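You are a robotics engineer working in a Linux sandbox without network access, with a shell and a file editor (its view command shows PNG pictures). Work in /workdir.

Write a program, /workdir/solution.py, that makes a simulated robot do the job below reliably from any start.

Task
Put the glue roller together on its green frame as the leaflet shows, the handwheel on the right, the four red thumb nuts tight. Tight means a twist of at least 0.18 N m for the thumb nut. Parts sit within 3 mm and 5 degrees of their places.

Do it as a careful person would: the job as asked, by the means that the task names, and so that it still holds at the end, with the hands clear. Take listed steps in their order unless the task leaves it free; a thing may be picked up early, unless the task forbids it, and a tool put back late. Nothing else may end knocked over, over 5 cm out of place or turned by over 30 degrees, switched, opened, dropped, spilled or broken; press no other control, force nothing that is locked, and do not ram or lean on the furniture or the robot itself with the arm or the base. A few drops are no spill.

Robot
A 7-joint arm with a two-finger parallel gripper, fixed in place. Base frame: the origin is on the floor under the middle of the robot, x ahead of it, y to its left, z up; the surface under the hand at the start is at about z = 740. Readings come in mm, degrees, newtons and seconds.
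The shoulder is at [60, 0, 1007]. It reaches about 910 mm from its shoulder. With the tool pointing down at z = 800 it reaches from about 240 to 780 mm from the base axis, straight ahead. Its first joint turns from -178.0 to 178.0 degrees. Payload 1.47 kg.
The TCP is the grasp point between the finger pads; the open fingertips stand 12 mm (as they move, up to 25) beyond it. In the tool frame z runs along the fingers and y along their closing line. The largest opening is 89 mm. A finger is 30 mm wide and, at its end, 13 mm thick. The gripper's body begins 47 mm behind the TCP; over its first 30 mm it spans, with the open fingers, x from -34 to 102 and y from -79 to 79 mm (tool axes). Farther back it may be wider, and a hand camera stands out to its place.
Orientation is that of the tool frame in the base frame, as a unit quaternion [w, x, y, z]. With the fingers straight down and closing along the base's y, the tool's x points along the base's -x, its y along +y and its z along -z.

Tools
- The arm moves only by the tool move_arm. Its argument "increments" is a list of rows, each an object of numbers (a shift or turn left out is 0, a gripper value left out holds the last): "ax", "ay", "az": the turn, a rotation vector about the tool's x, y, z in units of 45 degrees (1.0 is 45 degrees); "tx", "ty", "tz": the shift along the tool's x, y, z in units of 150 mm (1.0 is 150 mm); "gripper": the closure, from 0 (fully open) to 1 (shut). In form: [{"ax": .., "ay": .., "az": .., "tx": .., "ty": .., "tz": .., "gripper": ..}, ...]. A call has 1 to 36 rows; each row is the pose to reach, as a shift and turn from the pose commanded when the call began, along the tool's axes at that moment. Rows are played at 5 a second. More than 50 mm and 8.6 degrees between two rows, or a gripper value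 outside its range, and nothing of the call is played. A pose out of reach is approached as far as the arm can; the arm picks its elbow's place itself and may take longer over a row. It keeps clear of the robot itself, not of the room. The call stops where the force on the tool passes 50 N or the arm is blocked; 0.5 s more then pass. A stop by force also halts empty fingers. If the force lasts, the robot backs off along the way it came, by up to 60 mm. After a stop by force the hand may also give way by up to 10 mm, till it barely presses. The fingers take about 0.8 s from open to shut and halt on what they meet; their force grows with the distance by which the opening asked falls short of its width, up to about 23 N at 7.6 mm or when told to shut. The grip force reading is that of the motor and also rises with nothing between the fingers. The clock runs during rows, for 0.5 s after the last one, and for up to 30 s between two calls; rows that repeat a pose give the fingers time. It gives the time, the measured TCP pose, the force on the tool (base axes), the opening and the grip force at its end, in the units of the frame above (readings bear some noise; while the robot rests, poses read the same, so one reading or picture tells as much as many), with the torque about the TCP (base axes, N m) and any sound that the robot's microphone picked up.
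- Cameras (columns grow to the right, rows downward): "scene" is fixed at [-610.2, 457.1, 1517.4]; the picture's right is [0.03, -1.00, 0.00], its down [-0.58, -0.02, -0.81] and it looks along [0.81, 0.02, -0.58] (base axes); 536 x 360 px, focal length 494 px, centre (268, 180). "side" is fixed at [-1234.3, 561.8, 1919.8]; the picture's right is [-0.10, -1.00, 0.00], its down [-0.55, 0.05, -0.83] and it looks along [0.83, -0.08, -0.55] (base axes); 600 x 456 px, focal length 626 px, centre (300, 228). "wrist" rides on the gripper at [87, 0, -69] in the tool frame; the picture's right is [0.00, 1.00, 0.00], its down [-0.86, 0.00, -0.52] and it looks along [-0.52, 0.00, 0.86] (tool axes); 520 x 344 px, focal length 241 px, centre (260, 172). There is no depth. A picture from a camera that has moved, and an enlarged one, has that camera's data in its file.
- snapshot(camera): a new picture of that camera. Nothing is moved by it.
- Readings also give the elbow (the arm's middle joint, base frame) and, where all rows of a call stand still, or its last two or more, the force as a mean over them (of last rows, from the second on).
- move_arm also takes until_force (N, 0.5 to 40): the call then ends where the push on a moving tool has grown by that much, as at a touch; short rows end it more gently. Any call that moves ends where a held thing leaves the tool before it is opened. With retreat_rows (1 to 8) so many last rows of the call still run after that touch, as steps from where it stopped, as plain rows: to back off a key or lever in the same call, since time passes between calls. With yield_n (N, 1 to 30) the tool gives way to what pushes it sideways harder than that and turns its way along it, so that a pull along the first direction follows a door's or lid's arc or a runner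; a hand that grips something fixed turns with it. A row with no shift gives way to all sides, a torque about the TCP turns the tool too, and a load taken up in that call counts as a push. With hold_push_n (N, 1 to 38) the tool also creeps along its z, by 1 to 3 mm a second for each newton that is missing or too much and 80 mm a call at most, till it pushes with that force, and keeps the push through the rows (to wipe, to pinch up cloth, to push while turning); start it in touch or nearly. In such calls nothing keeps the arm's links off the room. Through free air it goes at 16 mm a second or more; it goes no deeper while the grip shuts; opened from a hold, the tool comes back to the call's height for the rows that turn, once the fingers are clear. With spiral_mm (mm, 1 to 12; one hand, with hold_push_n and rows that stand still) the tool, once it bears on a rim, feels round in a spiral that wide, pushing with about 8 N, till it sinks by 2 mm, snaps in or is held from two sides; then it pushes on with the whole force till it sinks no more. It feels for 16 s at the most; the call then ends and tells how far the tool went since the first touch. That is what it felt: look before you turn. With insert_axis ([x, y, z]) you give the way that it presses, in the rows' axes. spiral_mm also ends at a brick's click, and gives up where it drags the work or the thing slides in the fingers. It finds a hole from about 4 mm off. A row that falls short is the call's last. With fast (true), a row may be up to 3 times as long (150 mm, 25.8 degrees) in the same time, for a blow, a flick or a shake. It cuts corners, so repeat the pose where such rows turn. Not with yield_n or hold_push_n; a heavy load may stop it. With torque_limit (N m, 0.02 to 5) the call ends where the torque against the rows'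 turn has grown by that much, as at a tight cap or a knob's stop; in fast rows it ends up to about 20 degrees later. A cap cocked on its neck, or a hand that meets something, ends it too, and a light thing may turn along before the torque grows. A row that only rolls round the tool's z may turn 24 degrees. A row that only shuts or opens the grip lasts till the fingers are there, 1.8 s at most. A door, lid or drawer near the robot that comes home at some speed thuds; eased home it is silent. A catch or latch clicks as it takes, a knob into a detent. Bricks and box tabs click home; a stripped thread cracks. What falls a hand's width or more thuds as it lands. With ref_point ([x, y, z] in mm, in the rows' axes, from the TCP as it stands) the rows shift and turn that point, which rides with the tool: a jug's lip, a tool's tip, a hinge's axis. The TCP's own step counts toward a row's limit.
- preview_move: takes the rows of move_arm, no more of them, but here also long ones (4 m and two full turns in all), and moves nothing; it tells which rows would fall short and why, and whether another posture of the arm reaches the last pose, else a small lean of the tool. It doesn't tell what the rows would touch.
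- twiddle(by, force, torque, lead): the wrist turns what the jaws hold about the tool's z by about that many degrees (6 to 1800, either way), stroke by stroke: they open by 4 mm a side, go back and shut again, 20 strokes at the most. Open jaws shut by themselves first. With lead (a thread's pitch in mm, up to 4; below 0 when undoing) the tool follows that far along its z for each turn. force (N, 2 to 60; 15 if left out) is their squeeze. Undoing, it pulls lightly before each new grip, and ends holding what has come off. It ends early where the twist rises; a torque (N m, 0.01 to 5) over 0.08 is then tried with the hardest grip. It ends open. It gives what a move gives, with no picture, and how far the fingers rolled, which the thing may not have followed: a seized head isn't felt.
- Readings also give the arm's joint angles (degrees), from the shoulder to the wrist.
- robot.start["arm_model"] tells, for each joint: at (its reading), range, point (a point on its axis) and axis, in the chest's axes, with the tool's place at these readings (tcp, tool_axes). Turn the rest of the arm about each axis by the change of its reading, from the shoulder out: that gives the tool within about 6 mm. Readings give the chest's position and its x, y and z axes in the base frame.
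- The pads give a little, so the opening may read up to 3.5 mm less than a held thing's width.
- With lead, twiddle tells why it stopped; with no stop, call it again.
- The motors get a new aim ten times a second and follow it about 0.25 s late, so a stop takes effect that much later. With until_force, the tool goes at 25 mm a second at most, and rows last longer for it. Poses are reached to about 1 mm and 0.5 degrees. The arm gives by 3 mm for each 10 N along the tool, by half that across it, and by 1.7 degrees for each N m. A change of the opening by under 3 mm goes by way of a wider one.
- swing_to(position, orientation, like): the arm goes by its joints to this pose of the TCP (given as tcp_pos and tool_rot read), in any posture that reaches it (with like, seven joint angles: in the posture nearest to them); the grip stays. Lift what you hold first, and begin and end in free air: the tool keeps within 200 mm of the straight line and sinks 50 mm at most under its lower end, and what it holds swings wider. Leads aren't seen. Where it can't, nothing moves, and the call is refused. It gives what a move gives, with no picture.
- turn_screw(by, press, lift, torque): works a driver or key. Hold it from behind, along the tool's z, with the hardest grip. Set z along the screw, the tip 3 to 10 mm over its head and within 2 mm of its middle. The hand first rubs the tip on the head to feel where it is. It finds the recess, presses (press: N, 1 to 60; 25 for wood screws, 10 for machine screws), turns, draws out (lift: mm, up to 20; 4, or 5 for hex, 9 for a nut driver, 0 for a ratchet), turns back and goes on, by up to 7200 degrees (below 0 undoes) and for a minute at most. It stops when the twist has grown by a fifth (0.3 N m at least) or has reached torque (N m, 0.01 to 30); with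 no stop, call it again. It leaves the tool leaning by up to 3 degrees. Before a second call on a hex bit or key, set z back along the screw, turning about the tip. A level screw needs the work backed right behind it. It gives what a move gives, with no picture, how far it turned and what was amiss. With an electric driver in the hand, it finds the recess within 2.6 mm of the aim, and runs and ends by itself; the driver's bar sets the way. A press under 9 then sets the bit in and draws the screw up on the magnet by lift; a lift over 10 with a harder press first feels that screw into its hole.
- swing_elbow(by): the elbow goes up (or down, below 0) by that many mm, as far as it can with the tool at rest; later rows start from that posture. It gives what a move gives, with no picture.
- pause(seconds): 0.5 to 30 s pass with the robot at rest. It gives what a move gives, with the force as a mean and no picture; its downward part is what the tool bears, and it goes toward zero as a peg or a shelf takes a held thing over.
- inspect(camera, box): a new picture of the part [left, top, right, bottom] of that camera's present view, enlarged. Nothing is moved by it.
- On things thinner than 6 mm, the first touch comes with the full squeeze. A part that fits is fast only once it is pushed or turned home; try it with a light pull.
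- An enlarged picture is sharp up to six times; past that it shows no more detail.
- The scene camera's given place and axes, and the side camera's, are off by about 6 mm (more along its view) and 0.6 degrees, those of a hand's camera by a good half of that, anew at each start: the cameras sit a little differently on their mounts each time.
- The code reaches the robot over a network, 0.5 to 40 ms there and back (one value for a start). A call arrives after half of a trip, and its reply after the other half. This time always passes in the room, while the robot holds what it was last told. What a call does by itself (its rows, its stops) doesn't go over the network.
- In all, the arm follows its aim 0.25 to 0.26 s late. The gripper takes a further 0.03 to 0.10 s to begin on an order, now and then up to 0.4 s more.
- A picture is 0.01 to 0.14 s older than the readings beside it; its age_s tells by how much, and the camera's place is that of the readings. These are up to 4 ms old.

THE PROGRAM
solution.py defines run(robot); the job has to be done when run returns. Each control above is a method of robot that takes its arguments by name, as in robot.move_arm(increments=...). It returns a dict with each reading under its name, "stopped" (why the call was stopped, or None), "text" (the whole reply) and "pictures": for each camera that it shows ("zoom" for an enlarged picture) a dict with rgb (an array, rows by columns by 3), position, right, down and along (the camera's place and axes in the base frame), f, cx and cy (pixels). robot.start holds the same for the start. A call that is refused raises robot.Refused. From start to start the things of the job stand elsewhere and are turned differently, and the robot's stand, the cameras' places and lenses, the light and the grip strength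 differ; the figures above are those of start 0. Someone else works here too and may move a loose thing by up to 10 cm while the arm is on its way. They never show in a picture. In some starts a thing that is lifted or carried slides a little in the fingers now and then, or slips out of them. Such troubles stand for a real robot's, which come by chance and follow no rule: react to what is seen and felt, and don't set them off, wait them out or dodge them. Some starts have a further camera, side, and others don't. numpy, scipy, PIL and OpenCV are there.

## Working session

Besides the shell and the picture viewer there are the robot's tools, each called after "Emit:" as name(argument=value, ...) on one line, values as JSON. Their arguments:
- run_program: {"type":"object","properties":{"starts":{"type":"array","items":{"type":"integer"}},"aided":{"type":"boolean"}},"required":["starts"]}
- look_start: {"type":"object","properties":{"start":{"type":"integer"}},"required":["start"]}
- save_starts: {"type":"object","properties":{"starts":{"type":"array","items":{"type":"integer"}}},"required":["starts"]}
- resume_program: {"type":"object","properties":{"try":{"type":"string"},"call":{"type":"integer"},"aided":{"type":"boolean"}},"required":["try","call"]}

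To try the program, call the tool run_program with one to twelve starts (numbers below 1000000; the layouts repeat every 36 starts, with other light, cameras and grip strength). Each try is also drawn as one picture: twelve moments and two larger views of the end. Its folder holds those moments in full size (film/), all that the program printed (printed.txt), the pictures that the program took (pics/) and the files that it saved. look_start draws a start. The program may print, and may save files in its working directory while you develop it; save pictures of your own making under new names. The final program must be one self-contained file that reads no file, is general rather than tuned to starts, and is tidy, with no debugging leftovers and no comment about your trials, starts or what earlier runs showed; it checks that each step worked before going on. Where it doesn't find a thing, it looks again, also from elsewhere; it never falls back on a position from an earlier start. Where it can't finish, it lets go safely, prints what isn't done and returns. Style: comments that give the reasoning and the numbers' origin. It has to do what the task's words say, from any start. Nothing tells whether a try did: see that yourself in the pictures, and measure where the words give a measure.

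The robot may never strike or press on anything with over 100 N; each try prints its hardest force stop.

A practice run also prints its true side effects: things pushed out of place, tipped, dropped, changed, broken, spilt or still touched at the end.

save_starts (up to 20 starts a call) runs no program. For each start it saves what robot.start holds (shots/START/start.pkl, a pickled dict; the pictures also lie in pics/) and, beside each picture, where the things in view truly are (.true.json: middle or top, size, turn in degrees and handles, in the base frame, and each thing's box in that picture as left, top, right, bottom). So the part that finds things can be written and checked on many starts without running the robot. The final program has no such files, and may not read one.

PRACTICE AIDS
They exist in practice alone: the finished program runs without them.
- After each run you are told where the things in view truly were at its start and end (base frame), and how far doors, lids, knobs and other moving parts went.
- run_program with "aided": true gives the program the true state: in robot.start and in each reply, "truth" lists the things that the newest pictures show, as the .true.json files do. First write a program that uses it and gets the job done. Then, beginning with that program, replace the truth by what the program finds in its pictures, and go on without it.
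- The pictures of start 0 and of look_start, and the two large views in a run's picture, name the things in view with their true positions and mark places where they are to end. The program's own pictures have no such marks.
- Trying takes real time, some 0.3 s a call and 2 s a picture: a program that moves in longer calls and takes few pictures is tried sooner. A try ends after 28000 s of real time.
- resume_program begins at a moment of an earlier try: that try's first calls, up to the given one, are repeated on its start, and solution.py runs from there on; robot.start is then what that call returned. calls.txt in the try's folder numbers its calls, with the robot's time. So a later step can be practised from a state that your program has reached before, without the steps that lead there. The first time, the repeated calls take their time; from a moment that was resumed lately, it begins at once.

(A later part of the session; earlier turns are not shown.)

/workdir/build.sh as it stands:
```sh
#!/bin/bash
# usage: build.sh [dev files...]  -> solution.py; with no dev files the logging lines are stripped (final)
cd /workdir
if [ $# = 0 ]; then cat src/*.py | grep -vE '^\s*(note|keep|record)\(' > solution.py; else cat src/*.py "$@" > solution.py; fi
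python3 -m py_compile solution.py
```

Emit:
run_program(starts=[120,145,156,109,131,147], aided=true)

```text
start 120: the program ran to its end; ended at 1073 s after 458 calls; force stops 0; side effects: none; picture: runs/036_start120/film.png
truly, at the start (base frame, mm): steel glue roller middle [-6.0, 613.0, 778.0], turned -45.0 degrees; rubber roller middle [47.0, 683.0, 778.0], turned -45.0 degrees; glue trough middle [136.0, 696.0, 754.0], turned -45.0 degrees; feed table middle [585.0, 202.0, 759.0], turned -133.0 degrees; orange wiper bar middle [325.0, 566.0, 765.0], turned -45.0 degrees; brass bearing block middle [116.0, 402.0, 750.0], turned -154.0 degrees; white spacer block middle [309.0, 334.0, 777.0], turned 82.0 degrees; black bearing block middle [562.0, 454.0, 751.0], turned -119.0 degrees; bridge bar middle [548.0, 315.0, 761.0], turned -45.0 degrees; brass bearing block middle [442.0, 602.0, 750.0], turned -127.0 degrees; white spacer block middle [711.0, 265.0, 777.0], turned 102.0 degrees; black bearing block middle [467.0, 440.0, 751.0], turned 159.0 degrees; bridge bar middle [583.0, 279.0, 761.0], turned -45.0 degrees; thumb nut middle [397.0, 314.0, 748.0], turned 131.0 degrees; thumb nut middle [411.0, 374.0, 748.0], turned -45.0 degrees; thumb nut middle [414.0, 477.0, 748.0], turned 92.0 degrees
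truly, at the end (base frame, mm): steel glue roller middle [250.0, 470.0, 789.0], turned -45.0 degrees; rubber roller middle [47.0, 683.0, 778.0], turned -45.0 degrees; glue trough middle [240.0, 481.0, 766.0], turned -45.0 degrees; feed table middle [184.0, 425.0, 816.0], turned -45.0 degrees; orange wiper bar middle [261.0, 500.0, 803.0], turned -45.0 degrees; brass bearing block middle [180.0, 541.0, 780.0], turned 135.0 degrees; white spacer block middle [301.0, 421.0, 827.0], turned 135.0 degrees; black bearing block middle [562.0, 454.0, 751.0], turned -119.0 degrees; bridge bar middle [548.0, 315.0, 761.0], turned -45.0 degrees; brass bearing block middle [301.0, 420.0, 780.0], turned 135.0 degrees; white spacer block middle [181.0, 541.0, 827.0], turned 135.0 degrees; black bearing block middle [467.0, 440.0, 751.0], turned 159.0 degrees; bridge bar middle [583.0, 279.0, 761.0], turned -45.0 degrees; thumb nut middle [397.0, 314.0, 748.0], turned 131.0 degrees; thumb nut middle [411.0, 374.0, 748.0], turned -45.0 degrees; thumb nut middle [414.0, 477.0, 748.0], turned 92.0 degrees
brass bearing block: the fingertips did not come down on the brass bearing block
Stopped: test over. Not done: rubber roller, black bearing block, black bearing block, bridge bar, bridge bar, thumb nut, thumb nut, thumb nut, thumb nut
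{'aside': 93, 'swings': 2, 'back': 98} 900 {'move_arm': (354, 488), 'snapshot': (2, 1), 'inspect': (94, 43), 'swing_elbow': (2, 1)}

start 145: the program ran to its end; ended at 956 s after 426 calls; force stops 0; side effects: none; picture: runs/036_start145/film.png
truly, at the start (base frame, mm): steel glue roller middle [65.0, 472.0, 778.0], turned -45.0 degrees; rubber roller middle [117.0, 541.0, 778.0], turned -45.0 degrees; glue trough middle [212.0, 562.0, 754.0], turned -36.0 degrees; feed table middle [699.0, 75.0, 750.0], turned -127.0 degrees; orange wiper bar middle [396.0, 424.0, 765.0], turned -45.0 degrees; brass bearing block middle [453.0, 210.0, 750.0], turned -136.0 degrees; white spacer block middle [559.0, 106.0, 777.0], turned -92.0 degrees; black bearing block middle [139.0, 331.0, 751.0], turned -154.0 degrees; bridge bar middle [619.0, 173.0, 761.0], turned -45.0 degrees; brass bearing block middle [211.0, 434.0, 750.0], turned 51.0 degrees; white spacer block middle [652.0, 304.0, 777.0], turned 128.0 degrees; black bearing block middle [586.0, -63.0, 751.0], turned 160.0 degrees; bridge bar middle [654.0, 138.0, 761.0], turned -45.0 degrees; thumb nut middle [421.0, 120.0, 748.0], turned 54.0 degrees; thumb nut middle [526.0, 215.0, 748.0], turned -119.0 degrees; thumb nut middle [546.0, 361.0, 748.0], turned 152.0 degrees
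truly, at the end (base frame, mm): steel glue roller middle [318.0, 333.0, 789.0], turned -45.0 degrees; rubber roller middle [117.0, 541.0, 778.0], turned -45.0 degrees; glue trough middle [312.0, 339.0, 766.0], turned -45.0 degrees; feed table middle [255.0, 283.0, 816.0], turned -45.0 degrees; orange wiper bar middle [332.0, 359.0, 803.0], turned -45.0 degrees; brass bearing block middle [372.0, 279.0, 780.0], turned -45.0 degrees; white spacer block middle [371.0, 279.0, 827.0], turned -45.0 degrees; black bearing block middle [139.0, 331.0, 751.0], turned -154.0 degrees; bridge bar middle [619.0, 173.0, 761.0], turned -45.0 degrees; brass bearing block middle [251.0, 400.0, 780.0], turned 135.0 degrees; white spacer block middle [251.0, 400.0, 827.0], turned 135.0 degrees; black bearing block middle [586.0, -63.0, 751.0], turned 160.0 degrees; bridge bar middle [654.0, 138.0, 761.0], turned -45.0 degrees; thumb nut middle [421.0, 120.0, 748.0], turned 54.0 degrees; thumb nut middle [526.0, 215.0, 748.0], turned -119.0 degrees; thumb nut middle [546.0, 361.0, 748.0], turned 152.0 degrees
Stopped: test over. Not done: rubber roller, black bearing block, black bearing block, bridge bar, bridge bar, thumb nut, thumb nut, thumb nut, thumb nut
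{'aside': 149, 'swings': 7, 'back': 119} 837 {'move_arm': (320, 475), 'snapshot': (2, 1), 'inspect': (89, 39), 'swing_elbow': (7, 4)}

start 156: the program ran to its end; ended at 1218 s after 522 calls; force stops 0; side effects: none; picture: runs/036_start156/film.png
truly, at the start (base frame, mm): steel glue roller middle [-6.0, 613.0, 778.0], turned -45.0 degrees; rubber roller middle [47.0, 683.0, 778.0], turned -45.0 degrees; glue trough middle [136.0, 696.0, 754.0], turned -45.0 degrees; feed table middle [585.0, 202.0, 759.0], turned -133.0 degrees; orange wiper bar middle [325.0, 566.0, 765.0], turned -45.0 degrees; brass bearing block middle [116.0, 402.0, 750.0], turned -154.0 degrees; white spacer block middle [309.0, 334.0, 777.0], turned 82.0 degrees; black bearing block middle [562.0, 454.0, 751.0], turned -119.0 degrees; bridge bar middle [548.0, 315.0, 761.0], turned -45.0 degrees; brass bearing block middle [442.0, 602.0, 750.0], turned -127.0 degrees; white spacer block middle [711.0, 265.0, 777.0], turned 102.0 degrees; black bearing block middle [467.0, 440.0, 751.0], turned 159.0 degrees; bridge bar middle [583.0, 279.0, 761.0], turned -45.0 degrees; thumb nut middle [397.0, 314.0, 748.0], turned 131.0 degrees; thumb nut middle [411.0, 374.0, 748.0], turned -45.0 degrees; thumb nut middle [414.0, 477.0, 748.0], turned 92.0 degrees
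truly, at the end (base frame, mm): steel glue roller middle [251.0, 471.0, 789.0], turned -45.0 degrees; rubber roller middle [47.0, 683.0, 778.0], turned -45.0 degrees; glue trough middle [240.0, 481.0, 766.0], turned -45.0 degrees; feed table middle [184.0, 424.0, 816.0], turned -45.0 degrees; orange wiper bar middle [261.0, 501.0, 803.0], turned -45.0 degrees; brass bearing block middle [180.0, 541.0, 780.0], turned 135.0 degrees; white spacer block middle [301.0, 421.0, 827.0], turned 135.0 degrees; black bearing block middle [562.0, 454.0, 751.0], turned -119.0 degrees; bridge bar middle [548.0, 315.0, 761.0], turned -45.0 degrees; brass bearing block middle [301.0, 421.0, 780.0], turned 135.0 degrees; white spacer block middle [180.0, 541.0, 827.0], turned 135.0 degrees; black bearing block middle [467.0, 440.0, 751.0], turned 159.0 degrees; bridge bar middle [583.0, 279.0, 761.0], turned -45.0 degrees; thumb nut middle [397.0, 314.0, 748.0], turned 131.0 degrees; thumb nut middle [414.0, 477.0, 748.0], turned 92.0 degrees; thumb nut middle [487.0, 497.0, 748.0], turned 69.0 degrees
Stopped: test over. Not done: rubber roller, black bearing block, black bearing block, bridge bar, bridge bar, thumb nut, thumb nut, thumb nut, thumb nut
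{'aside': 83, 'swings': 4, 'back': 98} 1000 {'move_arm': (401, 594), 'snapshot': (2, 1), 'inspect': (105, 45), 'swing_elbow': (4, 2)}

start 109: the program ran to its end; ended at 830 s after 370 calls; force stops 0; side effects: none; picture: runs/036_start109/film.png
truly, at the start (base frame, mm): steel glue roller middle [65.0, 472.0, 778.0], turned -45.0 degrees; rubber roller middle [117.0, 541.0, 778.0], turned -45.0 degrees; glue trough middle [212.0, 562.0, 754.0], turned -36.0 degrees; feed table middle [699.0, 75.0, 750.0], turned -127.0 degrees; orange wiper bar middle [396.0, 424.0, 765.0], turned -45.0 degrees; brass bearing block middle [453.0, 210.0, 750.0], turned -136.0 degrees; white spacer block middle [559.0, 106.0, 777.0], turned -92.0 degrees; black bearing block middle [139.0, 331.0, 751.0], turned -154.0 degrees; bridge bar middle [619.0, 173.0, 761.0], turned -45.0 degrees; brass bearing block middle [211.0, 434.0, 750.0], turned 51.0 degrees; white spacer block middle [652.0, 304.0, 777.0], turned 128.0 degrees; black bearing block middle [586.0, -63.0, 751.0], turned 160.0 degrees; bridge bar middle [654.0, 138.0, 761.0], turned -45.0 degrees; thumb nut middle [421.0, 120.0, 748.0], turned 54.0 degrees; thumb nut middle [526.0, 215.0, 748.0], turned -119.0 degrees; thumb nut middle [546.0, 361.0, 748.0], turned 152.0 degrees
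truly, at the end (base frame, mm): steel glue roller middle [321.0, 329.0, 789.0], turned -45.0 degrees; rubber roller middle [117.0, 541.0, 778.0], turned -45.0 degrees; glue trough middle [311.0, 340.0, 766.0], turned -45.0 degrees; feed table middle [255.0, 283.0, 816.0], turned -45.0 degrees; orange wiper bar middle [332.0, 359.0, 803.0], turned -45.0 degrees; brass bearing block middle [372.0, 279.0, 780.0], turned -45.0 degrees; white spacer block middle [251.0, 400.0, 827.0], turned -45.0 degrees; black bearing block middle [139.0, 331.0, 751.0], turned -154.0 degrees; bridge bar middle [619.0, 173.0, 761.0], turned -45.0 degrees; brass bearing block middle [251.0, 400.0, 780.0], turned 135.0 degrees; white spacer block middle [371.0, 279.0, 827.0], turned 135.0 degrees; black bearing block middle [586.0, -63.0, 751.0], turned 160.0 degrees; bridge bar middle [654.0, 138.0, 761.0], turned -45.0 degrees; thumb nut middle [421.0, 120.0, 748.0], turned 54.0 degrees; thumb nut middle [526.0, 215.0, 748.0], turned -119.0 degrees; thumb nut middle [546.0, 361.0, 748.0], turned 152.0 degrees
Stopped: test over. Not done: rubber roller, black bearing block, black bearing block, bridge bar, bridge bar, thumb nut, thumb nut, thumb nut, thumb nut
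{'aside': 127, 'swings': 5, 'back': 114} 738 {'move_arm': (272, 383), 'snapshot': (2, 1), 'inspect': (85, 38), 'swing_elbow': (5, 3)}

start 131: the program ran to its end; ended at 1244 s after 540 calls; force stops 0; side effects: none; picture: runs/036_start131/film.png
truly, at the start (base frame, mm): steel glue roller middle [135.0, 472.0, 778.0], turned -45.0 degrees; rubber roller middle [188.0, 541.0, 778.0], turned -45.0 degrees; glue trough middle [328.0, 523.0, 754.0], turned -38.0 degrees; feed table middle [682.0, -39.0, 760.0], turned -15.0 degrees; orange wiper bar middle [467.0, 424.0, 765.0], turned -45.0 degrees; brass bearing block middle [544.0, 445.0, 750.0], turned 13.0 degrees; white spacer block middle [525.0, 161.0, 777.0], turned -126.0 degrees; black bearing block middle [617.0, 420.0, 751.0], turned -62.0 degrees; bridge bar middle [689.0, 173.0, 761.0], turned -45.0 degrees; brass bearing block middle [472.0, 503.0, 750.0], turned -16.0 degrees; white spacer block middle [533.0, 98.0, 777.0], turned 137.0 degrees; black bearing block middle [583.0, 213.0, 751.0], turned -116.0 degrees; bridge bar middle [725.0, 138.0, 761.0], turned -45.0 degrees; thumb nut middle [497.0, 216.0, 748.0], turned 47.0 degrees; thumb nut middle [658.0, 260.0, 748.0], turned -165.0 degrees; thumb nut middle [594.0, 357.0, 748.0], turned 41.0 degrees
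truly, at the end (base frame, mm): steel glue roller middle [389.0, 333.0, 789.0], turned -45.0 degrees; rubber roller middle [188.0, 541.0, 778.0], turned -45.0 degrees; glue trough middle [381.0, 339.0, 766.0], turned -45.0 degrees; feed table middle [326.0, 283.0, 816.0], turned 135.0 degrees; orange wiper bar middle [403.0, 359.0, 803.0], turned -45.0 degrees; brass bearing block middle [322.0, 400.0, 780.0], turned -45.0 degrees; white spacer block middle [442.0, 279.0, 827.0], turned -45.0 degrees; black bearing block middle [617.0, 420.0, 751.0], turned -62.0 degrees; bridge bar middle [689.0, 173.0, 761.0], turned -45.0 degrees; brass bearing block middle [442.0, 279.0, 780.0], turned -45.0 degrees; white spacer block middle [322.0, 400.0, 827.0], turned 135.0 degrees; black bearing block middle [583.0, 213.0, 751.0], turned -116.0 degrees; bridge bar middle [725.0, 138.0, 761.0], turned -45.0 degrees; thumb nut middle [497.0, 216.0, 748.0], turned 47.0 degrees; thumb nut middle [658.0, 260.0, 748.0], turned -165.0 degrees; thumb nut middle [594.0, 357.0, 748.0], turned 41.0 degrees
brass bearing block: the fingers found no brass bearing block between them
brass bearing block: the arm was stopped: stopped in row 9: the held thing left the tool; the commanded pose is now the measured one
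Stopped: test over. Not done: rubber roller, black bearing block, black bearing block, bridge bar, bridge bar, thumb nut, thumb nut, thumb nut, thumb nut
{'aside': 111, 'swings': 3, 'back': 141} 1005 {'move_arm': (406, 584), 'snapshot': (2, 1), 'inspect': (121, 53), 'swing_elbow': (3, 1)}

start 147: the program ran to its end; ended at 946 s after 413 calls; force stops 0; side effects: none; picture: runs/036_start147/film.png
truly, at the start (base frame, mm): steel glue roller middle [-6.0, 613.0, 778.0], turned -45.0 degrees; rubber roller middle [47.0, 683.0, 778.0], turned -45.0 degrees; glue trough middle [140.0, 694.0, 754.0], turned -42.0 degrees; feed table middle [456.0, 134.0, 763.0], turned -35.0 degrees; orange wiper bar middle [325.0, 566.0, 765.0], turned -45.0 degrees; brass bearing block middle [373.0, 459.0, 750.0], turned -153.0 degrees; white spacer block middle [286.0, 318.0, 777.0], turned 42.0 degrees; black bearing block middle [642.0, 210.0, 751.0], turned -3.0 degrees; bridge bar middle [548.0, 315.0, 761.0], turned -45.0 degrees; brass bearing block middle [187.0, 326.0, 750.0], turned 59.0 degrees; white spacer block middle [314.0, 273.0, 777.0], turned 164.0 degrees; black bearing block middle [433.0, 575.0, 751.0], turned 60.0 degrees; bridge bar middle [583.0, 279.0, 761.0], turned -45.0 degrees; thumb nut middle [383.0, 346.0, 748.0], turned 71.0 degrees; thumb nut middle [404.0, 410.0, 748.0], turned 16.0 degrees; thumb nut middle [415.0, 288.0, 748.0], turned 39.0 degrees
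truly, at the end (base frame, mm): steel glue roller middle [248.0, 473.0, 789.0], turned -45.0 degrees; rubber roller middle [47.0, 683.0, 778.0], turned -45.0 degrees; glue trough middle [241.0, 481.0, 766.0], turned 135.0 degrees; feed table middle [183.0, 424.0, 816.0], turned 135.0 degrees; orange wiper bar middle [261.0, 500.0, 803.0], turned -45.0 degrees; brass bearing block middle [301.0, 421.0, 780.0], turned -45.0 degrees; white spacer block middle [180.0, 541.0, 827.0], turned -45.0 degrees; black bearing block middle [642.0, 210.0, 751.0], turned -3.0 degrees; bridge bar middle [548.0, 315.0, 761.0], turned -45.0 degrees; brass bearing block middle [180.0, 541.0, 780.0], turned -45.0 degrees; white spacer block middle [301.0, 421.0, 827.0], turned 135.0 degrees; black bearing block middle [433.0, 575.0, 751.0], turned 60.0 degrees; bridge bar middle [583.0, 279.0, 761.0], turned -45.0 degrees; thumb nut middle [383.0, 346.0, 748.0], turned 71.0 degrees; thumb nut middle [404.0, 410.0, 748.0], turned 16.0 degrees; thumb nut middle [415.0, 288.0, 748.0], turned 39.0 degrees
Stopped: test over. Not done: rubber roller, black bearing block, black bearing block, bridge bar, bridge bar, thumb nut, thumb nut, thumb nut, thumb nut
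{'aside': 136, 'swings': 4, 'back': 96} 788 {'move_arm': (309, 464), 'snapshot': (2, 1), 'inspect': (90, 41), 'swing_elbow': (4, 2)}
```

```bash
cd /workdir; for s in 120 145 156 109 131 147; do echo "--- $s"; dev/L 036_start$s 230 | awk '/^== white/{on=1} on' | grep '^== wh\|^dragged\|^TRUTH [pc]\|^PRINT wh' | sed "s/TRUTH //; s/('//g; s/',//g; s/[])[]//g" | cut -c1-110; done; echo; dev/L 036_start120 200 | grep -B6 -A8 "did not come down"
```

```text
--- 120
== white spacer block 830.9
dragged -2.2 7.28 -0.2  -7.78 7.77 0.01  4.49 -3.82 11.68
pushed steel 10.3, -0.0, 49.0
check True steel 10.3, -0.0, 49.0, white -84.4, 0.0, 86.9
== white spacer block 960.4
dragged  5.4 -1.92 -0.2   7.78 -7.77 -0.01 -4.11 3.67 11.54
pushed steel 15.3, -0.7, 49.0, white -83.7, 0.7, 86.9
check True steel 15.3, -0.7, 49.0, white 86.0, 0.6, 87.1, white -83.7, 0.7, 86.9
--- 145
== white spacer block 608.4
dragged -2.25 7.64 -0.3  -7.77 7.78 -0.   4.41 -4.91 12.01
pushed steel 9.6, 0.0, 49.0
check False steel 9.6, 0.0, 49.0, white -84.5, -0.8, 91.0
dragged  4.25 0.24 -0.3   4.95 -4.95 0.  -3.6 3.57 11.87
check True steel 13.8, 0.0, 49.0, white -83.8, -0.1, 87.0
== white spacer block 792.0
dragged  7.15 -2.76 -0.2   7.77 -7.78 0.  -5.07 4.8 11.86
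pushed steel 14.5, -0.7, 49.0, white -83.8, -0.1, 87.0
check False steel 14.5, -0.7, 49.0, white 85.9, 0.1, 91.0, white -84.5, 0.6, 87.0
dragged -1.55 5.54 -0.1  -4.95 4.95 -0.   2.69 -2.35 11.78
check True steel 9.6, 0.0, 49.0, white 85.2, -0.6, 87.0, white -85.2, -0.1, 87.0
--- 156
== white spacer block 722.9
dragged -3.95 8.66 -0.1  -7.78 7.78 0.01  3.54 -3.52 11.76
pushed steel 9.2, -0.5, 49.0
check False steel 9.2, -0.5, 49.0, white -85.6, -0.5, 90.9
dragged 2.75 0.16 0.   4.95 -4.95 -0.  -3.27 2.87 12.3 
check False steel 9.9, 0.2, 49.0, white -85.6, -0.5, 90.9
check True steel 9.9, 0.2, 49.0, white -84.9, 0.2, 86.9
== white spacer block 975.1
dragged  6.65 -2.14 0.   7.78 -7.78 -0.01 -3.53 3.25 12. 
pushed steel 14.1, 0.2, 49.0, white -84.9, 0.2, 86.9
check False steel 14.1, 0.2, 49.0, white 84.8, 0.2, 91.1, white -84.9, 0.2, 86.9
dragged -1.25 5.76 -0.2  -4.95 4.95 0.   3.61 -4.24 11.96
check False steel 14.1, 0.2, 49.0, white 84.1, -0.5, 91.1, white -85.6, -0.5, 86.9
check True steel 14.1, 0.2, 49.0, white 84.8, 0.2, 87.1, white -85.6, -0.5, 86.9
--- 109
== white spacer block 595.3
dragged -3.17 8.2 -0.1  -7.78 7.78 -0.   4.16 -4.24 12.36
pushed steel 9.6, 0.5, 49.0
check True steel 9.6, 0.5, 49.0, white -85.2, 0.5, 87.0
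== white spacer block 694.2
dragged  7.73 -3.5 -0.3   7.78 -7.78 0.  -3.64 3.5 11.98
pushed steel 14.5, -0.2, 49.0, white -85.2, 0.5, 87.0
check True steel 14.5, -0.2, 49.0, white -85.2, 0.5, 87.0, white 85.2, -0.2, 87.0
--- 131
== white spacer block 902.7
dragged -2.67 7.85 -0.  -7.78 7.78 0.   4. -4.16 12.05
pushed steel 8.5, -0.2, 49.0
check False steel 9.2, 0.5, 49.0, white -84.9, -0.2, 89.0
dragged  4.53 -0.45 -0.1   4.95 -4.95 -0.  -2.85 3.58 11.71
check True steel 14.1, -0.2, 49.0, white -85.6, 0.5, 87.0
== white spacer block 1076.7
dragged  6.83 -1.85 -0.2   7.78 -7.78 -0.  -3.85 3.44 12.41
pushed steel 14.1, -0.2, 49.0, white -85.6, 0.5, 87.0
check False steel 14.1, -0.2, 49.0, white 84.8, -0.2, 91.0, white -85.6, 0.5, 87.0
dragged -1.37 5.95 -0.2  -4.95 4.95 0.   2.63 -2.62 11.7 
check True steel 9.2, 0.5, 49.0, white 84.8, -0.2, 87.0, white -85.6, 0.5, 87.0
--- 147
== white spacer block 602.4
dragged -3.9 9.06 -0.2  -7.78 7.78 0.01  3.48 -3.05 11.45
pushed steel 9.9, 0.1, 49.0
check False steel 9.9, 0.1, 49.0, white -84.8, 0.1, 91.0
dragged  3.5 0.56 -0.1   4.95 -4.95 -0.  -3.51 3.18 11.86
check False steel 9.9, 0.1, 49.0, white -84.8, 0.1, 91.0
check True steel 10.6, 0.8, 49.0, white -84.8, 0.1, 87.0
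== white spacer block 837.0
dragged  5.9 -1.94 -0.1   7.78 -7.78 -0.01 -3.23 3.24 12.16
pushed steel 11.3, 0.1, 49.0, white -84.8, 0.1, 87.0
check True steel 11.3, 0.1, 49.0, white -84.8, 0.1, 87.0, white 85.6, 0.8, 87.1

down [0.1, -0.4, 116.0, 0.1, 0.1, 0.1] [ 0.42 -0.28 1.8 ]
down [0.7, 0.8, 36.4, 0.1, 0.1, -0.0] [ 0.38 0.57 -0.84]
seat [-0.2, 0.4, 0.2, -0.1, -0.4, -0.2] 0.95 2 [(0.95, 0.2)]
== brass 208.7
examined brass [0.6, 0.2, -0.0, 0.0, -0.0, -0.1] 0.85 2 [56.5, 227.5, 0.0, -0.0, -0.0, 97.9] 0
plan brass aside 0 0
PRINT brass: the fingertips did not come down on the brass
examined brass [19.2, 48.9, -1.0, -0.3, 0.2, 168.9] 0.98 3 [5.4, 239.8, -1.0, 0.3, 0.0, -93.3] 0
plan brass aside 0 0
dragged [ 2.07 -106.15 -0.63] [ 0.07 -110. -0.05] [0.09 2.68 6.64]
examined brass [1.9, 3.0, -1.5, 0.4, 0.3, -179.9] 0.96 3 [84.8, 164.0, -1.3, -0.3, -0.2, 86.8] 0
plan brass seat 5 20
last look [0.2, 0.8, -0.0, -0.0, 0.0, -0.1] 0.94 0.94
in hand False 0.9 0.88 0.88 [-0.9, -0.6, 0.8, 0.0, 0.4, 0.0]
fall 36.59
```

```bash
cd /workdir; ./build.sh; diff dev/good/final_033.py solution.py; awk 'length>120' solution.py | wc -l; python3 -m pyflakes solution.py 2>/dev/null | head; grep -nE "note\(|keep\(|record\(|open\(|truth|pickle|imwrite" solution.py; cp solution.py dev/good/final_037.py; sed -n 1,45p solution.py
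```

```text
1992a1993,1994
> ROLLER_UNDER = {SPACER: STEEL, BLACK: RUBBER}
> ON_COLLAR = 4.5    # mm that a block stands high with its 13 mm notch on a 16 mm collar
2027,2030c2029,2032
<     def drag(self, plan):
<         """Presses the shut fingertips on a thing and slides it: they grip better than the bench does."""
<         arm, thing = self.arm, plan.thing
<         T = thing.T @ plan.grip.T
---
>     def slide(self, thing, T, by, push):
>         """Presses the shut fingertips on a thing at T and slides it: they grip
>         better than what it lies on does. Returns how far they went."""
>         arm = self.arm
2033d2034
<         thing.examined, thing.strayed = False, True
2036c2037
<         self.shift((plan.goal - thing.T)[:3, 3], stride=4, hold_push_n=6)
---
>         self.shift(by, stride=min(4, norm(by) / 8), hold_push_n=push)  # the push takes some rows to build up
2038c2039
<         thing.T = pose((arm.at - T)[:3, 3] * [1, 1, 0]) @ thing.T
---
>         went = (arm.at - T)[:3, 3] * [1, 1, 0]
2039a2041,2046
>         return went
> 
>     def drag(self, plan):
>         thing = plan.thing
>         thing.examined, thing.strayed = False, True
>         thing.T = pose(self.slide(thing, thing.T @ plan.grip.T, (plan.goal - thing.T)[:3, 3], 6)) @ thing.T
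2206,2207c2213,2214
<                 for dz in np.arange(0, step.rise + 8, 8):
<                     if best_of(tries)[0] < GOOD - .1:
---
>                 for dz in [0] + [ON_COLLAR] * (kind in ROLLER_UNDER) + list(np.arange(8, step.rise + 8, 8)):
>                     if dz == ON_COLLAR or best_of(tries)[0] < GOOD - .1:
2209c2216
<                         tries.append(((agreement(kind, P, views, others) or 0) - .05 * bool(dz), P))
---
>                         tries.append(((agreement(kind, P, views, others) or 0) - .04 * bool(dz), P))
2221a2229,2242
>     def ease_off_collar(self, step, block):
>         """A roller has 2 mm of end play. At the end of that, its collar stands under the block's
>         notch and holds it up. Slides the roller back; returns whether the block is then seated."""
>         world, F = self.world, self.world.frame.T
>         height = (block.T - step.goal_for(block, world))[2, 3]
>         if step.kind not in ROLLER_UNDER or abs(height - ON_COLLAR) > 3:
>             return False
>         roller = next(t for t in world.things if t.kind is ROLLER_UNDER[step.kind])
>         top = roller.T[:3, 3] + (22 + tip_depth(0)) * UP
>         T = min((tool_pose(top, bearing(F[:, 0]) + turn) for turn in (0, 180)),
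>                 key=lambda T: abs(self.arm.posture(T).twist))
>         self.slide(roller, T, -np.sign(step.seat[0]) * 7 * F[:3, 0], 12)  # arm and pads give by 4 or 5 of that
>         return self.check_seat(step, block)
> 
2266c2287
<         for _ in range(60):
---
>         for _ in range(90):
2275,2276c2296,2297
<                 trouble, troubles = new, troubles + (4 if isinstance(new, NoRoom) else 1)
<                 if troubles >= 12:
---
>                 trouble, troubles = new, troubles + (6 if isinstance(new, NoRoom) else 1)
>                 if troubles >= 18:
2292c2313,2314
<                 thing.home = self.check_seat(step, thing) if kind is not NUT else self.screw_on(step, thing)
---
>                 thing.home = self.screw_on(step, thing) if kind is NUT else (
>                     self.check_seat(step, thing) or self.ease_off_collar(step, thing))
0
"""Puts the glue roller together on its green frame, in the leaflet's order.

The fixed cameras show roughly where the frame is. The hand's camera then scans
the bench, and models of the frame and the parts are fitted to the edges in its
pictures. For each step a planner picks a grip that has room both at the part and
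at its seat; failing that, it moves the part or what is in the way to a free place.
A part is lowered into its guides by feel and looked at on its seat before the next
is taken. One that has been moved or has slipped is looked for and taken anew.
"""
import itertools
import re
from collections import Counter, namedtuple
from functools import cached_property, lru_cache, reduce

import cv2
import numpy as np
from numpy.linalg import inv, norm
from scipy.ndimage import binary_opening, gaussian_filter, gaussian_filter1d, maximum_filter, median_filter
from scipy.spatial import KDTree
from scipy.spatial.transform import Rotation


class Failure(Exception):
    """The job can't go on; the text says what was seen or felt."""


class Trouble(Failure):
    """Something did not work out, but another try may."""


class Lost(Trouble):
    """These things are not where they were believed to be."""

    def __init__(self, things, text):
        super().__init__(text)
        self.things = things


class NoRoom(Lost):
    """By what is believed of these things, no move gets on."""


# ---------------------------------------------------------------- geometry
# Poses are 4 x 4 matrices; lengths are in mm and angles in degrees.
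```

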